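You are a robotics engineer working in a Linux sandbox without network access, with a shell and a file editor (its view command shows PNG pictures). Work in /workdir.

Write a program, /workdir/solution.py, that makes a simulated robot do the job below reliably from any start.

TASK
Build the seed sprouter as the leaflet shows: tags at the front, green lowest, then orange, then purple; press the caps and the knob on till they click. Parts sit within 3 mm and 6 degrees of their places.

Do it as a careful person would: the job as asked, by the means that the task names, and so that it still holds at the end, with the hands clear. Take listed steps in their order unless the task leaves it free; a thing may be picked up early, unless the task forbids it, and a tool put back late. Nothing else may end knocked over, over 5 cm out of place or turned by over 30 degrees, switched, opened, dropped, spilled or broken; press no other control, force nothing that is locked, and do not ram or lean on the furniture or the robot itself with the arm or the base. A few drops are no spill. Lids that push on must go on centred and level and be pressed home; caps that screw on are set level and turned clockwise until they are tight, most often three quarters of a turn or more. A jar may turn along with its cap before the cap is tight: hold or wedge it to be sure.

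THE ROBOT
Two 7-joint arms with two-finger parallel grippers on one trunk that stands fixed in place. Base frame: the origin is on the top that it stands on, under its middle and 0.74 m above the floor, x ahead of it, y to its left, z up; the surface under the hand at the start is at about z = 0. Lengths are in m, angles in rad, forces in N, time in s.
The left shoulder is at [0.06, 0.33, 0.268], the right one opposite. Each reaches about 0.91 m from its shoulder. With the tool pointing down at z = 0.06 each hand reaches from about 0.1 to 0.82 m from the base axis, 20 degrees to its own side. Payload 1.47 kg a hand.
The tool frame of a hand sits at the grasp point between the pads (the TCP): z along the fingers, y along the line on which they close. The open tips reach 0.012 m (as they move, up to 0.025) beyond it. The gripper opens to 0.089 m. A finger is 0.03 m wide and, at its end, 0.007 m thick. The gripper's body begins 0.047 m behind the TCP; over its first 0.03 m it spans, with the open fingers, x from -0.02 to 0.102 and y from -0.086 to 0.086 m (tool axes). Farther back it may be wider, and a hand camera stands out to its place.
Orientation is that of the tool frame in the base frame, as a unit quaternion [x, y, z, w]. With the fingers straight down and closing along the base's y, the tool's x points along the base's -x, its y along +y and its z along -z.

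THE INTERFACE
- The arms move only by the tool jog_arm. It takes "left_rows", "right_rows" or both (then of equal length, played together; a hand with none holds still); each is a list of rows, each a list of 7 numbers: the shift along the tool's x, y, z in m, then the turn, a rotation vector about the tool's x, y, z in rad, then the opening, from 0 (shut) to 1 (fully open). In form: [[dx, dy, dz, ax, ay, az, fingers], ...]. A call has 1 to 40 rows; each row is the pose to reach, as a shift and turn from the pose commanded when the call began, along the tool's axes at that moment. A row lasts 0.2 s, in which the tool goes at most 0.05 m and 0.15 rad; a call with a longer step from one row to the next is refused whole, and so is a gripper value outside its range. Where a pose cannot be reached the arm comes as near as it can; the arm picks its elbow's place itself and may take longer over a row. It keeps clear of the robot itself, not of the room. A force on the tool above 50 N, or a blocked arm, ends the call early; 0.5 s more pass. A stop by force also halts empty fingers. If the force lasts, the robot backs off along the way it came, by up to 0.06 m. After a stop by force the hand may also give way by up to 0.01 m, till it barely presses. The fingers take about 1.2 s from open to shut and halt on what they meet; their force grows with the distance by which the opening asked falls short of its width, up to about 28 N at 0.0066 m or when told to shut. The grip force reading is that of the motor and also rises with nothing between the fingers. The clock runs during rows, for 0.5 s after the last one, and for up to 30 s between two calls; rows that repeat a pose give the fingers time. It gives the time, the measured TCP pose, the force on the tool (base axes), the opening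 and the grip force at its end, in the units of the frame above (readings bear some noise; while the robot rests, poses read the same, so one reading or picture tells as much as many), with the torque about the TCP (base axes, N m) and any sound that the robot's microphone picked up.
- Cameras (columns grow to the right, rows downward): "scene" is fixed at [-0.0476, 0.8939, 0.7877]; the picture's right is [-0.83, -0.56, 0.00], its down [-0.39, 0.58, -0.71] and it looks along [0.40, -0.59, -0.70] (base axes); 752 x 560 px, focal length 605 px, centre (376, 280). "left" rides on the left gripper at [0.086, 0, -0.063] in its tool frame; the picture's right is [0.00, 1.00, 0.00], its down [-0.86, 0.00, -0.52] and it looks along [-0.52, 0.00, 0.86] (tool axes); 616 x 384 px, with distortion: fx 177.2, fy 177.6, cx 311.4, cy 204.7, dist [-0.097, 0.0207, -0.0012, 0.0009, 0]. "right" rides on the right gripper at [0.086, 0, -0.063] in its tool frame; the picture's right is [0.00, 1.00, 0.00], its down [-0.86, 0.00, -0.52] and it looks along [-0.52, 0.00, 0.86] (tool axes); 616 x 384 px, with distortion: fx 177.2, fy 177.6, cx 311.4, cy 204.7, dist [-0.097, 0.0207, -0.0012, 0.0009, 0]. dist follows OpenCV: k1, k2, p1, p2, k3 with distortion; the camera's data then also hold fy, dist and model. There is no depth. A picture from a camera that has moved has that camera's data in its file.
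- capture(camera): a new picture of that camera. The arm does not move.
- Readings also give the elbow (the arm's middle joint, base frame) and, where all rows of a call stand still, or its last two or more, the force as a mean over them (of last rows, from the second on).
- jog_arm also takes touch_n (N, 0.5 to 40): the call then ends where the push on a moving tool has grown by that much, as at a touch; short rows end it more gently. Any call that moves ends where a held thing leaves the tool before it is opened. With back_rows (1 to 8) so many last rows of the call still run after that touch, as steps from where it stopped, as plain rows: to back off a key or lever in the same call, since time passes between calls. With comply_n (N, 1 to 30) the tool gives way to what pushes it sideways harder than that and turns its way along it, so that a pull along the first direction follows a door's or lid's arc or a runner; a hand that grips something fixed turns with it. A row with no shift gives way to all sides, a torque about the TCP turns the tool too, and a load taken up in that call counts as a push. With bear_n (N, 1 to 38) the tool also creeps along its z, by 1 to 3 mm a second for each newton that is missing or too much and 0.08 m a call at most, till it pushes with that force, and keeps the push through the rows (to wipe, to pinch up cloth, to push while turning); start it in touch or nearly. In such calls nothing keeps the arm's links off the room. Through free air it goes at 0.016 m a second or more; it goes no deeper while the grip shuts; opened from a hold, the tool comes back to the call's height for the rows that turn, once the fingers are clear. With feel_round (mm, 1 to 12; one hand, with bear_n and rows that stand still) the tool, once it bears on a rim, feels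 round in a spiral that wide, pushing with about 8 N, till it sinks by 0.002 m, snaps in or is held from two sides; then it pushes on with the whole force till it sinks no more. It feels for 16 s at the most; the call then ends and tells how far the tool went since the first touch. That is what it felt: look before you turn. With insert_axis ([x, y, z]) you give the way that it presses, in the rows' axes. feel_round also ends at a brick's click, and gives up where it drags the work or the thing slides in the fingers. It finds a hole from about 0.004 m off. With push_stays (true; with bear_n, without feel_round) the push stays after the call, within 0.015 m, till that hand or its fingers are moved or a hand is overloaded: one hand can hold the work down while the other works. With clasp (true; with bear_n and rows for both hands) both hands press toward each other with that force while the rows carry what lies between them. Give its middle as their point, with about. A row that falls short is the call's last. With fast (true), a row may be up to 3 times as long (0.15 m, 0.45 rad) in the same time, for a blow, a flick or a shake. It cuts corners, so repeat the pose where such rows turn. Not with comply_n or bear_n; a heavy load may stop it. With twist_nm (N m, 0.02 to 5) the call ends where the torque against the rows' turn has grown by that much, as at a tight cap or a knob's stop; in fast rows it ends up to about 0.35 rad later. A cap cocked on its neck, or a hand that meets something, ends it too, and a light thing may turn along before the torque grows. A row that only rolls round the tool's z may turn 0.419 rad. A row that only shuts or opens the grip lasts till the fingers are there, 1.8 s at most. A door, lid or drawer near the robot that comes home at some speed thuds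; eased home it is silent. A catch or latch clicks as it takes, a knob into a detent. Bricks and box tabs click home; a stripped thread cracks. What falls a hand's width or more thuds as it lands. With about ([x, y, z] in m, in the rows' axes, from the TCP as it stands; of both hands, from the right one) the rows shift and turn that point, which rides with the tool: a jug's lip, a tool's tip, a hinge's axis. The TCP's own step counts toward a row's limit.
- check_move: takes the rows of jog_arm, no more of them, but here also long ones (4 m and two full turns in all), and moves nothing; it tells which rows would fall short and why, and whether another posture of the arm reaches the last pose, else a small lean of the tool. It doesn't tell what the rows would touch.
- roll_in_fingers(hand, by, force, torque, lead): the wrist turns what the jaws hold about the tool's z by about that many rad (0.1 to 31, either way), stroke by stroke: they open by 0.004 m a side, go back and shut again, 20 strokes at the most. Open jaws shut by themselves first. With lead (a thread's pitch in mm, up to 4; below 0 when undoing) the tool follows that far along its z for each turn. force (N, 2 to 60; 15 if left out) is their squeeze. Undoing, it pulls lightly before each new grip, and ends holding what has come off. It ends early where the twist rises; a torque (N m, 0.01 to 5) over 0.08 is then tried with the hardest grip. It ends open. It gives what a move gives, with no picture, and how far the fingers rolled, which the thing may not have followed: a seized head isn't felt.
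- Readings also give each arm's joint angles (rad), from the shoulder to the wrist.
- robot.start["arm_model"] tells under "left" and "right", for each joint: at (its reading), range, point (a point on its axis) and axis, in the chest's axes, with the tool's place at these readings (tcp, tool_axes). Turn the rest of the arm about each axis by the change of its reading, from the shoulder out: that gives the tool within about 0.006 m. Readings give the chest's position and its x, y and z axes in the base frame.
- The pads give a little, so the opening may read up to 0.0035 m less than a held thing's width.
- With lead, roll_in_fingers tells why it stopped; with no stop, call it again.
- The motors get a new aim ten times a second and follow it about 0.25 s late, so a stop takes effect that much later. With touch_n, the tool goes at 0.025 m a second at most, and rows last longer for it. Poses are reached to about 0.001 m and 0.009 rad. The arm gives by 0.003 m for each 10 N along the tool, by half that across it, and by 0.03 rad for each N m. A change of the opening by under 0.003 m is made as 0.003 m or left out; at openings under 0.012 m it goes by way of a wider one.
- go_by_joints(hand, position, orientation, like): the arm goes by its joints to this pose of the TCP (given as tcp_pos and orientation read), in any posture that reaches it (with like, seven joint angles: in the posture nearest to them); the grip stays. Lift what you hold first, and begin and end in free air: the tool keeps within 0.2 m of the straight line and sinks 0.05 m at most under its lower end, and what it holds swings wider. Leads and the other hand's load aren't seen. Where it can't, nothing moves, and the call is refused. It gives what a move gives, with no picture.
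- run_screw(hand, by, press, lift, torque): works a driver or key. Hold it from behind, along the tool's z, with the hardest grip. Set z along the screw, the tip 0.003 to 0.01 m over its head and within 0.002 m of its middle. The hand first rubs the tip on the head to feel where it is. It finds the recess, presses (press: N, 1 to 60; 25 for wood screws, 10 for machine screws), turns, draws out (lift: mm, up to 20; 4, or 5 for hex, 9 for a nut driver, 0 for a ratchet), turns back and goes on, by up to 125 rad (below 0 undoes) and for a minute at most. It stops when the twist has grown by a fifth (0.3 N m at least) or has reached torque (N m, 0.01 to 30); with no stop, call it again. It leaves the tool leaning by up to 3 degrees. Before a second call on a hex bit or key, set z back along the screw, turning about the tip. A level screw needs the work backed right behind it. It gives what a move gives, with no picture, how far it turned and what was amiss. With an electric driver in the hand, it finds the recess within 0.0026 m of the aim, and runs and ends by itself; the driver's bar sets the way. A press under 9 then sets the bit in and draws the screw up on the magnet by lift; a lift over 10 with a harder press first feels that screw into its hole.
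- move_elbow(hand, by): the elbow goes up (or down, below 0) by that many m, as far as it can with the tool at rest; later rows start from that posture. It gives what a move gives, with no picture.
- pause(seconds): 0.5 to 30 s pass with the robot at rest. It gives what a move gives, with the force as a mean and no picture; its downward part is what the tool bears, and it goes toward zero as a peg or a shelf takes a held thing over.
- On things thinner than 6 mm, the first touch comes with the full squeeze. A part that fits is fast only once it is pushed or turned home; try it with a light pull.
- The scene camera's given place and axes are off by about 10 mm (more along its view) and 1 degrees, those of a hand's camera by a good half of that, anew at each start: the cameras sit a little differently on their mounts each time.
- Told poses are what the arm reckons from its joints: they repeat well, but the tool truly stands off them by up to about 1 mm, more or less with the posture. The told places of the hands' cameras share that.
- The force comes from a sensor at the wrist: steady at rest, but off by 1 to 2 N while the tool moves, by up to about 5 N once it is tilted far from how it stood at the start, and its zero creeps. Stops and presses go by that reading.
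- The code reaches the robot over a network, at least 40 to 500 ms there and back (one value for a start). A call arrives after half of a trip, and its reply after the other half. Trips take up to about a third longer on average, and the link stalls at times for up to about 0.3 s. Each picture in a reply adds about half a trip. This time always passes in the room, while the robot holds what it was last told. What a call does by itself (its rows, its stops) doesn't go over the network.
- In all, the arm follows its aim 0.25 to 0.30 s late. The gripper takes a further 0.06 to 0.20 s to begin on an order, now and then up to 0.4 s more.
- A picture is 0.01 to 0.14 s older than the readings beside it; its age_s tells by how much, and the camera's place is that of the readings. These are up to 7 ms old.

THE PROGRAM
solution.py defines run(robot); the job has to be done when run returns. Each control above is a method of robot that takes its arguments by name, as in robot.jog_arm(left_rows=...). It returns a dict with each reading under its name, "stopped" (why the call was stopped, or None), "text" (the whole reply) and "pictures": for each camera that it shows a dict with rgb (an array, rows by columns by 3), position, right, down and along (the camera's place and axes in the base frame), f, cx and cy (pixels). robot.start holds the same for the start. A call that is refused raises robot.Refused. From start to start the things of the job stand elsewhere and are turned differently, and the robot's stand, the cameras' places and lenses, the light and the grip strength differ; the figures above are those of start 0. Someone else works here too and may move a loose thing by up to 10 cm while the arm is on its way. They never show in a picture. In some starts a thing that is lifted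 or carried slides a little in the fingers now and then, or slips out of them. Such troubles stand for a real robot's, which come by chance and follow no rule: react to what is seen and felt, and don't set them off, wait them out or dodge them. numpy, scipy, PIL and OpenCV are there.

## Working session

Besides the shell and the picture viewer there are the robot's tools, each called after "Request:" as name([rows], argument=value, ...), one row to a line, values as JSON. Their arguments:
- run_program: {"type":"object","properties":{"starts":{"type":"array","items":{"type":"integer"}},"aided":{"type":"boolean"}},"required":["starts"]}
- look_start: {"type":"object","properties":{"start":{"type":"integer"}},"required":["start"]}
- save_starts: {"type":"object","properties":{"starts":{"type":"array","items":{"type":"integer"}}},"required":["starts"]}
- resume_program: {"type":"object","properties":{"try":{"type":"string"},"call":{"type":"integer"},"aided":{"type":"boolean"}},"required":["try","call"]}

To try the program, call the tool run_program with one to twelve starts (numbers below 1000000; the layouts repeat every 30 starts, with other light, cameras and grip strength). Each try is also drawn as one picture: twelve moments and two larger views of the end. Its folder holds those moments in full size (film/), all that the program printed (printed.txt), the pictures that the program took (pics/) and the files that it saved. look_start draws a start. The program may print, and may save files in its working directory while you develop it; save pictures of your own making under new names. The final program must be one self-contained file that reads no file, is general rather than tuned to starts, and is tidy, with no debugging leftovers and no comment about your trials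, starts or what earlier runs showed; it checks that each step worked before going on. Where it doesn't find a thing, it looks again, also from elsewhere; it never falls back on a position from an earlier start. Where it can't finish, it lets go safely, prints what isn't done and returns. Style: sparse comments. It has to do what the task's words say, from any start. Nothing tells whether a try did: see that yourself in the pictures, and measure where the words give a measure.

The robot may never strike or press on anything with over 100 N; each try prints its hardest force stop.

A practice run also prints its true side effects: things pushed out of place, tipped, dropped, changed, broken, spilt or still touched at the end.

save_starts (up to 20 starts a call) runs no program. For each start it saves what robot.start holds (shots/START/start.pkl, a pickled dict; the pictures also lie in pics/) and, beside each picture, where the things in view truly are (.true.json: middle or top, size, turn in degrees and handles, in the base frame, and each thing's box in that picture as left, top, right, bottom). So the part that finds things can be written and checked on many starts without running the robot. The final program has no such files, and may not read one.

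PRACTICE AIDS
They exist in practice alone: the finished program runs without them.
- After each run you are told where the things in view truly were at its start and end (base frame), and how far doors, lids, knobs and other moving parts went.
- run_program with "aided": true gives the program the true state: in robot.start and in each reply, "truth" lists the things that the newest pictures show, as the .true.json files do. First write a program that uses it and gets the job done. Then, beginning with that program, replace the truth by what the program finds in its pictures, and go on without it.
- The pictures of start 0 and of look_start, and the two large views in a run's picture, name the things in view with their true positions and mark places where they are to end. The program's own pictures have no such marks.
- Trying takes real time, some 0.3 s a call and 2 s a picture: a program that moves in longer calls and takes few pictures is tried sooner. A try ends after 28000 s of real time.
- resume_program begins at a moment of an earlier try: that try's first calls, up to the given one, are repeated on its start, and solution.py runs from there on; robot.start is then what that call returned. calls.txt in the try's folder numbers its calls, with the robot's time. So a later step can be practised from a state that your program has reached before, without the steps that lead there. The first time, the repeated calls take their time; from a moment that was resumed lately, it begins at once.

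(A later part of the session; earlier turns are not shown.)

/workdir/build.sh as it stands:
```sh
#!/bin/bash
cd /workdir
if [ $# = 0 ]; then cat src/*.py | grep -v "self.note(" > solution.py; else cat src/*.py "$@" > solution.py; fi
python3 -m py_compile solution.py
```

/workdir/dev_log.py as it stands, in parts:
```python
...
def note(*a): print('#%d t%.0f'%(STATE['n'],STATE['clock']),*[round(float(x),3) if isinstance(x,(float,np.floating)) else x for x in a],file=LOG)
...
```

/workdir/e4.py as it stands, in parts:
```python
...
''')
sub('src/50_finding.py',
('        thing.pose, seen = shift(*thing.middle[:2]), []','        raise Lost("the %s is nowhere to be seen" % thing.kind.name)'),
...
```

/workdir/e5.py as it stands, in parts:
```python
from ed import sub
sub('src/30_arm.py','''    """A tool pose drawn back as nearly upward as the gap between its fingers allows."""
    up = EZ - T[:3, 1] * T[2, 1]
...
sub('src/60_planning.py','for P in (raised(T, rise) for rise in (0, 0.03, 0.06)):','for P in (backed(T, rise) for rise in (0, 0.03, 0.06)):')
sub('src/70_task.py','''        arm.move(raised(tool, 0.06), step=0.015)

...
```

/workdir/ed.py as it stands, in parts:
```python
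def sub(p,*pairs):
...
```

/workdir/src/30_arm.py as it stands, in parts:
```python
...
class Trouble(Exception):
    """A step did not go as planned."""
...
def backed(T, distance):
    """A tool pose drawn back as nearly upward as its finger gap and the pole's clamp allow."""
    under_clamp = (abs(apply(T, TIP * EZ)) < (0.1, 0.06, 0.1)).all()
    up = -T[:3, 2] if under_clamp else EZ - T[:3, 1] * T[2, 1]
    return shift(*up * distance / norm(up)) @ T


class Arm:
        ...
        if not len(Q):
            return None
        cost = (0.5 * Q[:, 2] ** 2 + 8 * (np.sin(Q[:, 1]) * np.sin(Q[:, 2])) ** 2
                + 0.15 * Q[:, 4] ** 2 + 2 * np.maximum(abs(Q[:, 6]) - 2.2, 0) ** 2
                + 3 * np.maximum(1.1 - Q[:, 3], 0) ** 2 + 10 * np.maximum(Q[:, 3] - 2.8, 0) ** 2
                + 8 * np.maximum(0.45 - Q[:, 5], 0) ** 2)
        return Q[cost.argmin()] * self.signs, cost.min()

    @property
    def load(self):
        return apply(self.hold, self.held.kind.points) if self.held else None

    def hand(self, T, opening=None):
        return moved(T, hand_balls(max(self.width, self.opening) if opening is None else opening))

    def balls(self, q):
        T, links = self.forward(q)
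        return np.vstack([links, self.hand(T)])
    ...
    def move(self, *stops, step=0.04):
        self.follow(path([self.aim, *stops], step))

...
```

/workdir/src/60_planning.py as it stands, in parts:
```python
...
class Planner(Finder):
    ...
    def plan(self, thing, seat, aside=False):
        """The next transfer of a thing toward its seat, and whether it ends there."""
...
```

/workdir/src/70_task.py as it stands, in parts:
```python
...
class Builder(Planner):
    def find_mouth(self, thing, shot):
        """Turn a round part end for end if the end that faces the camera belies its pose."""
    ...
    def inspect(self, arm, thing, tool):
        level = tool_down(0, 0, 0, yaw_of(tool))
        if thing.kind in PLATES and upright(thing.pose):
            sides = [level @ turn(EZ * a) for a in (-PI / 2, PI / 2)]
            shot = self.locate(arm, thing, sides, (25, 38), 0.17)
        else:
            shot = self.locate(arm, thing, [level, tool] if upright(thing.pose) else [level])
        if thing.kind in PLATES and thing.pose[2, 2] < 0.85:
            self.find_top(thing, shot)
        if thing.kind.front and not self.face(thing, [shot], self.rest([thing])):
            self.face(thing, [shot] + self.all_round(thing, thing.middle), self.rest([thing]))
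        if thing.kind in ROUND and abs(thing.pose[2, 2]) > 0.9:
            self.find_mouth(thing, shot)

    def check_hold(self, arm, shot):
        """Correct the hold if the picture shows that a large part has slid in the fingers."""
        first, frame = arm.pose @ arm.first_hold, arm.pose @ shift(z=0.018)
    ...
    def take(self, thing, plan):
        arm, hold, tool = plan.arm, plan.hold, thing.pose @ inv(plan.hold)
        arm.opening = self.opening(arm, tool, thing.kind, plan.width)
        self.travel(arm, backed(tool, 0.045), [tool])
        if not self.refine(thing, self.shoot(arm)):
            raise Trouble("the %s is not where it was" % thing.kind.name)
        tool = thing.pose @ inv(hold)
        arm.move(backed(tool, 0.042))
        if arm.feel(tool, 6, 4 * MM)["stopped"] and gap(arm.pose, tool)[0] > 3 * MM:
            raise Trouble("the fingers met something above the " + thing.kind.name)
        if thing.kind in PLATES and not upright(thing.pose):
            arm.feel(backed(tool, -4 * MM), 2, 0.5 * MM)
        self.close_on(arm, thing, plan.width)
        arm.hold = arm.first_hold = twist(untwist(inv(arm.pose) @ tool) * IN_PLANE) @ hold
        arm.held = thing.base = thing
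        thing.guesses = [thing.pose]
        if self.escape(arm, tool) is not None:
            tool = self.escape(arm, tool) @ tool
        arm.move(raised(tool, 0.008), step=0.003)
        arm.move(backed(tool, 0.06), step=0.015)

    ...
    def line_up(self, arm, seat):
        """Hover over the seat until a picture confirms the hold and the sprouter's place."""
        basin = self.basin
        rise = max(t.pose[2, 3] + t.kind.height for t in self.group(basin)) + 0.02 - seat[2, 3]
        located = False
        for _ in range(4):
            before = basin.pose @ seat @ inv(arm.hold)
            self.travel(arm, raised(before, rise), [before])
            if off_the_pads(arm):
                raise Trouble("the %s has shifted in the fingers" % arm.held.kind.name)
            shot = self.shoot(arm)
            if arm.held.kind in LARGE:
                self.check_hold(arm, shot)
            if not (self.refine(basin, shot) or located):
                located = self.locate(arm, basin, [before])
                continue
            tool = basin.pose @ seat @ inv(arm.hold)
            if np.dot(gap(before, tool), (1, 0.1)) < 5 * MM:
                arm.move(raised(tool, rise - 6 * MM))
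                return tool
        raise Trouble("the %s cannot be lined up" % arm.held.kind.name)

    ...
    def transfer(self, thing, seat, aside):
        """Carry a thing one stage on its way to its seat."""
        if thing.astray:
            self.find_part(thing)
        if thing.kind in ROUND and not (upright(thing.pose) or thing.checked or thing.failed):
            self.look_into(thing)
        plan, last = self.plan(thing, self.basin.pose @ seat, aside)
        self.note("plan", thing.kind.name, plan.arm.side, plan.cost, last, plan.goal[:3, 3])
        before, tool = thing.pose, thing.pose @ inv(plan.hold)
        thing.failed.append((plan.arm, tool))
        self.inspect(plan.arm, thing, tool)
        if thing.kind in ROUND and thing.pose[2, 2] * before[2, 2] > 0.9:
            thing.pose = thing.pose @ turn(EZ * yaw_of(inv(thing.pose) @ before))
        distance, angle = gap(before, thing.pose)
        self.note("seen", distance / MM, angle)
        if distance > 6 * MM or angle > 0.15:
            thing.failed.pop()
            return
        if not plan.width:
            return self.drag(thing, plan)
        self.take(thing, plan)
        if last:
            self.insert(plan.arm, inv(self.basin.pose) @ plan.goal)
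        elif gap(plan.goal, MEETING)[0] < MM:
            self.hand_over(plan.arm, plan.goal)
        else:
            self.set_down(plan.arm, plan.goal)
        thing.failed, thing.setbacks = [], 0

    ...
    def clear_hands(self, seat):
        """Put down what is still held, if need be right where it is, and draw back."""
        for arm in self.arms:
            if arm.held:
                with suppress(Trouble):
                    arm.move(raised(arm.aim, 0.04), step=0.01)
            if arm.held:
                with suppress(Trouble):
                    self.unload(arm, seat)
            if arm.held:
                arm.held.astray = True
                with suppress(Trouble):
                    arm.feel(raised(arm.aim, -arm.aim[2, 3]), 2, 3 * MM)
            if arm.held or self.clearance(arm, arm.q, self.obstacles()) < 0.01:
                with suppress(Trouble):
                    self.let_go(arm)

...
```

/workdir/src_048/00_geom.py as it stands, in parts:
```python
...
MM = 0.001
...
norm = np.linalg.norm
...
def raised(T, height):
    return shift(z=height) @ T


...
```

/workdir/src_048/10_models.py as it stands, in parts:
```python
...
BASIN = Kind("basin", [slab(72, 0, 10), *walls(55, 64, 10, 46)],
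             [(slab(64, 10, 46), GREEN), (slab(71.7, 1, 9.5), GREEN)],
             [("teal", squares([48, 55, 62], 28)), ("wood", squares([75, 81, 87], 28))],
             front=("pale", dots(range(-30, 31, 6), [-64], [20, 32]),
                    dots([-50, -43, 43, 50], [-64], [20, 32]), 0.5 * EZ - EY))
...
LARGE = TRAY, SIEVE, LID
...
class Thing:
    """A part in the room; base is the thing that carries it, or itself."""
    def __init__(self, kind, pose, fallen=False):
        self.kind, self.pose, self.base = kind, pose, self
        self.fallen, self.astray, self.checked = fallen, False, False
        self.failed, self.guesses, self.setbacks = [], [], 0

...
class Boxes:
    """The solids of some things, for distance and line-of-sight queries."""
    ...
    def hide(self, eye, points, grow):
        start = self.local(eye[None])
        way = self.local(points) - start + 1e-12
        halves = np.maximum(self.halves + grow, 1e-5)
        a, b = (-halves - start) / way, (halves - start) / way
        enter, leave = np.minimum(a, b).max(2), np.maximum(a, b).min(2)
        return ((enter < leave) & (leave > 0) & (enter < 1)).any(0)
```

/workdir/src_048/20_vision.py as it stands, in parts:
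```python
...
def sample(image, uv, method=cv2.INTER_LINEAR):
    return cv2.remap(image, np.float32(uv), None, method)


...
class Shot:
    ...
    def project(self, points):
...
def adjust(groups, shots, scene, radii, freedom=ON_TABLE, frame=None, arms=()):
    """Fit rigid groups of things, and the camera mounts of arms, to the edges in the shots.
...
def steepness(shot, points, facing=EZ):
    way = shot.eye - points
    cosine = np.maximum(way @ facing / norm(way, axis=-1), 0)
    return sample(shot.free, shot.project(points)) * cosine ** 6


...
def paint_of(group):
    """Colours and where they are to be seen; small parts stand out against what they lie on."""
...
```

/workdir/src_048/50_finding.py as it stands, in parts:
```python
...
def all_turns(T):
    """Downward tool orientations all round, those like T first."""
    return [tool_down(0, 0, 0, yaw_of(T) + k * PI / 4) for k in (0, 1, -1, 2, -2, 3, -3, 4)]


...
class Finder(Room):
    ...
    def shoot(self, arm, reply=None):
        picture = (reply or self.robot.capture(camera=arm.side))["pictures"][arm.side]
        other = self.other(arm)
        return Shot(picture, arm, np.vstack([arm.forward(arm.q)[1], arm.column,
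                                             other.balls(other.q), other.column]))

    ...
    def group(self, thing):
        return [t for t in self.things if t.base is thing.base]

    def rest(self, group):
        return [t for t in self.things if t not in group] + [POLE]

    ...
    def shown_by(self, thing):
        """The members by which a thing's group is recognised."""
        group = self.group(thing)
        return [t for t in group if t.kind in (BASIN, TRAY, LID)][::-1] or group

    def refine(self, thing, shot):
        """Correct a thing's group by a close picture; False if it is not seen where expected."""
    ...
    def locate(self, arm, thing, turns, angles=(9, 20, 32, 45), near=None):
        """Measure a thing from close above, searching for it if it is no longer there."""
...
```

```bash
cd /workdir && cat > e6.py <<'E'
from ed import sub
open('src/50_finding.py','a').write('''
    def gone(self, thing, shot):
        """Whether a picture shows bare table where a thing close by should be."""
        points = paint_of(self.shown_by(thing))[0][1]
        hidden = Boxes(self.rest(self.group(thing))).hide(shot.eye, points, 0)
        seen = (steepness(shot, points[None])[0] > 0.02) & ~hidden
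        bare = sample(shot.colours["wood"], shot.project(points[None]))[0]
        return (norm((thing.middle - shot.eye)[:2]) < 0.25
                and seen.mean() > 0.4 and bare[seen].mean() > 0.22)

    def find_neighbours(self, thing, shot):
        """Find the large things around this one that have left their places; True if any has."""
        others = [t for t in self.rest(self.group(thing))
                  if t.base is t and t.kind in (BASIN, *LARGE) and self.gone(t, shot)]
        for other in others:
            self.note("GONE", other.kind.name, other.middle / MM)
            arm = min(self.arms, key=lambda arm: abs(norm(arm.shoulder - other.middle) - 0.48))
            self.locate(arm, other, all_turns(arm.pose))
        return bool(others)
''')
sub('src/70_task.py','''            self.find_mouth(thing, shot)

    def check_hold''','''            self.find_mouth(thing, shot)
        return shot

    def check_hold''',
'''        if not self.refine(thing, self.shoot(arm)):
            raise Trouble("the %s is not where it was" % thing.kind.name)
''','''        shot = self.shoot(arm)
        if self.find_neighbours(thing, shot):
            raise Trouble("something near the %s has been moved" % thing.kind.name)
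        if not self.refine(thing, shot):
            raise Trouble("the %s is not where it was" % thing.kind.name)
''',
'''        self.inspect(plan.arm, thing, tool)
''','''        shot = self.inspect(plan.arm, thing, tool)
''',
'''        if distance > 6 * MM or angle > 0.15:
''','''        if self.find_neighbours(thing, shot) or distance > 6 * MM or angle > 0.15:
''')
E
python3 e6.py; grep -n "0.48" src/*.py; ./rg.sh 043 170 85 125 | cut -c1-200 | head -40; grep -n -B8 -A6 "did not arrive" runs/043_start171/log.txt | cut -c1-200
```

```text
src/50_finding.py:7:OVERVIEWS = [(0.4, 0.48, -65), (0.55, 0.3, 0), (0.24, 0.06, 30), (0.58, 0.06, -160)]
src/50_finding.py:186:        for arm in sorted(self.arms, key=lambda arm: abs(norm(arm.shoulder - middle) - 0.48)):
src/50_finding.py:416:            arm = min(self.arms, key=lambda arm: abs(norm(arm.shoulder - other.middle) - 0.48))
src/70_task.py:50:        arm = min(self.arms, key=lambda arm: abs(norm(arm.shoulder - thing.middle) - 0.48)
== 170
#88 down -1.572
#92 rate cap 0.485 [ 331.35 -153.86 7.3 ] 
#92 rate cap 0.246 [ 333.2 -155.64 7.3 ] 
#92 rate cap 0.239 [ 318.96 -161.45 7.3 ] 
#92 rate cap 0 [ 330.91 -147.59 7.3 ] 
#92 rate cap 0 [ 327.3 -160.6 7.3] 
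#92 mouth 0.81 False 0.146
#92 plan cap right 1.422 False [ 0.35 -0.44 0.01]
#94 rate cap 0.879 [ 330.75 -154.21 7.3 ] 
#94 seen 0.733 0.028
#96 refine cap 0.333 [1.12 0. 0. ]
#98 TROUBLE the fingers met something above the cap
#100 plan cap left 2.188 False [ 0.29 -0.17 0.01]
#103 rate cap 0.567 [ 331.35 -154.2 7.3 ] 
#103 rate cap 0 [ 336.2 -150.37 7.3 ] 
#103 rate cap 0.301 [ 327.65 -157.15 7.3 ] 
#103 rate cap 0 [ 331.3 -143.51 7.3 ] 
#103 rate cap 0.566 [ 331.35 -154.11 7.3 ] 
#103 seen 0.72 0.095
#105 refine cap 0.393 [-0.78 0. -0. ]
#107 TROUBLE the fingers met something above the cap
#109 FELL [ 321.67 -161.01 7.3 ]
#113 overlook 0.331 -0.154 
#113 looks (0.84, [331, -154, 7]) (0.56, [331, -154, 12]) (0.11, [313, -157, 7])
#121 looks (0.56, [332, -154, 7]) (0.19, [332, -154, 12])
#121 EXAMINE 4 0.659
#121 find_part [ 331. -155. 7.] tilt 90 err [-0. 0. -1.] true tilt 90 (5.0s)
#121 plan cap left 2.687 False [ 0.29 -0.17 0.01]
137-#90 t256 rate cap 0.34 [149.24 309.49   7.3 ] (0.0s)
138-#90 t256 rate cap 0.343 [149.25 308.95   7.3 ] (0.0s)
139-#90 t256 mouth 1.407 True 0.241
140-#90 t256 plan (1.7s)
141-#90 t256 plan cap left 11.537 False [0.17 0.32 0.01]
142-#92 t262 rate cap 0.802 [147.31 308.6    7.3 ] (0.0s)
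143-#92 t262 seen 2.404 0.036
144-#94 t274     jog_arm left {} pos [169.2 303.5  92. ] F [0.3, 0.0, 0.0] w 0.0 left hand out of reach, approached as far as the arm can: row 38 (row 38: the arm would meet the robot's body; short by
145:#94 t274 TROUBLE the left arm did not arrive (None)
146-#96 t278 FELL [147.33 320.6    7.3 ]
147-#98 t285 overlook 0.147 0.309 (0.4s)
148-#98 t285 looks (0.78, [150.0, 309.0, 7.0]) (0.72, [147.0, 306.0, 12.0]) (0.21, [147.0, 291.0, 7.0])
149-#102 t294 looks (0.81, [148.0, 308.0, 7.0]) (0.39, [149.0, 306.0, 12.0])
150-#102 t294 EXAMINE 2 0.955
151-#102 t294 find_part [148. 308.   7.] tilt 90 err [-1. -0. -1.] true tilt 90 (3.2s)
```

```bash
cd /workdir && cp src_048/50_finding.py src/ && cat > e7.py <<'E'
from ed import sub
open('src/50_finding.py','a').write('''
    def gone(self, thing, shot):
        """Whether a picture shows bare table, and no outline, where a thing close by should be."""
        trial = [Thing(t.kind, t.pose) for t in self.shown_by(thing)]
        points, scene = paint_of(trial)[0][1], self.rest(self.group(thing))
        seen = (steepness(shot, points[None])[0] > 0.02) & ~Boxes(scene).hide(shot.eye, points, 0)
        bare = sample(shot.colours["wood"], shot.project(points[None]))[0]
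        return (norm((thing.middle - shot.eye)[:2]) < 0.25 and seen.mean() > 0.4
                and bare[seen].mean() > 0.1 and adjust([trial], [shot], scene, (5, 3, 2))[0] < 0.4)

    def mind_neighbours(self, shot, but=None):
        """If a large thing in the picture has left its place, find it and give up the plan."""
        for thing in self.things:
            if (thing.kind in (BASIN, *LARGE) and thing.base is thing is not but
                    and thing.doubts < 3 and self.gone(thing, shot)):
                self.note("GONE", thing.kind.name, thing.middle / MM)
                arm = min(self.arms, key=lambda arm: arm.strain(thing.middle))
                thing.doubts += 1
                self.locate(arm, thing, all_turns(arm.pose))
                raise Trouble("a %s close by had to be found again" % thing.kind.name)
''')
sub('src/50_finding.py','key=lambda arm: abs(norm(arm.shoulder - middle) - 0.48)):','key=lambda arm: arm.strain(middle)):')
sub('src/30_arm.py','''    @property
    def load(self):''','''    def strain(self, point):
        """How far a point lies from the distance at which the arm works best."""
        return abs(norm(self.shoulder - point) - 0.48)

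    @property
    def load(self):''')
sub('src/10_models.py','self.failed, self.guesses, self.setbacks = [], [], 0','self.failed, self.guesses, self.setbacks, self.doubts = [], [], 0, 0')
sub('src/70_task.py','''        if self.find_neighbours(thing, shot):
            raise Trouble("something near the %s has been moved" % thing.kind.name)
''','''        self.mind_neighbours(shot, thing)
''',
'''            self.find_mouth(thing, shot)
        return shot
''','''            self.find_mouth(thing, shot)
        self.mind_neighbours(shot, thing)
''',
'shot = self.inspect(plan.arm, thing, tool)','self.inspect(plan.arm, thing, tool)',
'if self.find_neighbours(thing, shot) or distance','if distance',
'''        arm = min(self.arms, key=lambda arm: abs(norm(arm.shoulder - thing.middle) - 0.48)
''','''        arm = min(self.arms, key=lambda arm: arm.strain(thing.middle)
''',
'''        for arm in self.arms:
            if arm.held:
                with suppress(Trouble):
                    arm.move(raised(arm.aim, 0.04), step=0.01)
''','''        for arm in self.arms:
            if arm.held:
                with suppress(Trouble):
                    arm.move(raised(arm.aim, 0.04), step=0.01)
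            elif norm(arm.force) > 8:
                with suppress(Trouble):
                    arm.move(backed(arm.aim, 0.1), step=0.015)
                    self.mind_neighbours(self.shoot(arm))
''')
E
python3 e7.py; diff src_048 src; python3 - <<'E'
import pickle,numpy as np
R=pickle.load(open('/workdir/neigh.pkl','rb'))
X=[r for r in R if r[2] in('basin','tray','sieve','lid') and r[5]>.4 and not r[9]]
print(len(X))
print('alarm, not known moved',[(r[:3],round(r[4],3)) for r in X if r[7]>.1 and r[8]<.4 and r[4]<.02])
print('moved',sum(r[4]>.02 for r in X),'missed',[r for r in X if r[4]>.02 and not(r[7]>.1 and r[8]<.4)])
E
```

```text
diff src_048/10_models.py src/10_models.py
121c121
<         self.failed, self.guesses, self.setbacks = [], [], 0
---
>         self.failed, self.guesses, self.setbacks, self.doubts = [], [], 0, 0
diff src_048/30_arm.py src/30_arm.py
72,73c72,74
<     """A tool pose drawn back as nearly upward as the gap between its fingers allows."""
<     up = EZ - T[:3, 1] * T[2, 1]
---
>     """A tool pose drawn back as nearly upward as its finger gap and the pole's clamp allow."""
>     under_clamp = (abs(apply(T, TIP * EZ)) < (0.1, 0.06, 0.1)).all()
>     up = -T[:3, 2] if under_clamp else EZ - T[:3, 1] * T[2, 1]
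150a152,155
> 
>     def strain(self, point):
>         """How far a point lies from the distance at which the arm works best."""
>         return abs(norm(self.shoulder - point) - 0.48)
diff src_048/50_finding.py src/50_finding.py
186c186
<         for arm in sorted(self.arms, key=lambda arm: abs(norm(arm.shoulder - middle) - 0.48)):
---
>         for arm in sorted(self.arms, key=lambda arm: arm.strain(middle)):
399a400,419
> 
>     def gone(self, thing, shot):
>         """Whether a picture shows bare table, and no outline, where a thing close by should be."""
>         trial = [Thing(t.kind, t.pose) for t in self.shown_by(thing)]
>         points, scene = paint_of(trial)[0][1], self.rest(self.group(thing))
>         seen = (steepness(shot, points[None])[0] > 0.02) & ~Boxes(scene).hide(shot.eye, points, 0)
>         bare = sample(shot.colours["wood"], shot.project(points[None]))[0]
>         return (norm((thing.middle - shot.eye)[:2]) < 0.25 and seen.mean() > 0.4
>                 and bare[seen].mean() > 0.1 and adjust([trial], [shot], scene, (5, 3, 2))[0] < 0.4)
> 
>     def mind_neighbours(self, shot, but=None):
>         """If a large thing in the picture has left its place, find it and give up the plan."""
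>         for thing in self.things:
>             if (thing.kind in (BASIN, *LARGE) and thing.base is thing is not but
>                     and thing.doubts < 3 and self.gone(thing, shot)):
>                 self.note("GONE", thing.kind.name, thing.middle / MM)
>                 arm = min(self.arms, key=lambda arm: arm.strain(thing.middle))
>                 thing.doubts += 1
>                 self.locate(arm, thing, all_turns(arm.pose))
>                 raise Trouble("a %s close by had to be found again" % thing.kind.name)
diff src_048/60_planning.py src/60_planning.py
80c80
<         for P in (raised(T, rise) for rise in (0, 0.03, 0.06)):
---
>         for P in (backed(T, rise) for rise in (0, 0.03, 0.06)):
diff src_048/70_task.py src/70_task.py
50c50
<         arm = min(self.arms, key=lambda arm: abs(norm(arm.shoulder - thing.middle) - 0.48)
---
>         arm = min(self.arms, key=lambda arm: arm.strain(thing.middle)
70a71
>         self.mind_neighbours(shot, thing)
96c97,99
<         if not self.refine(thing, self.shoot(arm)):
---
>         shot = self.shoot(arm)
>         self.mind_neighbours(shot, thing)
>         if not self.refine(thing, shot):
111c114
<         arm.move(raised(tool, 0.06), step=0.015)
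---
>         arm.move(backed(tool, 0.06), step=0.015)
316a320,323
>             elif norm(arm.force) > 8:
>                 with suppress(Trouble):
>                     arm.move(backed(arm.aim, 0.1), step=0.015)
>                     self.mind_neighbours(self.shoot(arm))
2333
alarm, not known moved [(('048_start180', 493, 'lid'), np.float64(0.003)), (('048_start180', 495, 'lid'), np.float64(0.003)), (('048_start180', 498, 'lid'), np.float64(0.003)), (('048_start180', 500, 'lid'), np.float64(0.003)), (('048_start183', 200, 'sieve'), np.float64(0.004)), (('048_start183', 464, 'tray'), np.float64(0.008)), (('048_start183', 466, 'tray'), np.float64(0.008)), (('048_start183', 468, 'tray'), np.float64(0.008)), (('048_start183', 470, 'tray'), np.float64(0.008)), (('048_start183', 473, 'tray'), np.float64(0.008))]
moved 63 missed []
```

```bash
cd /workdir && ./build.sh dev_log.py
```

```text
(no output)
```

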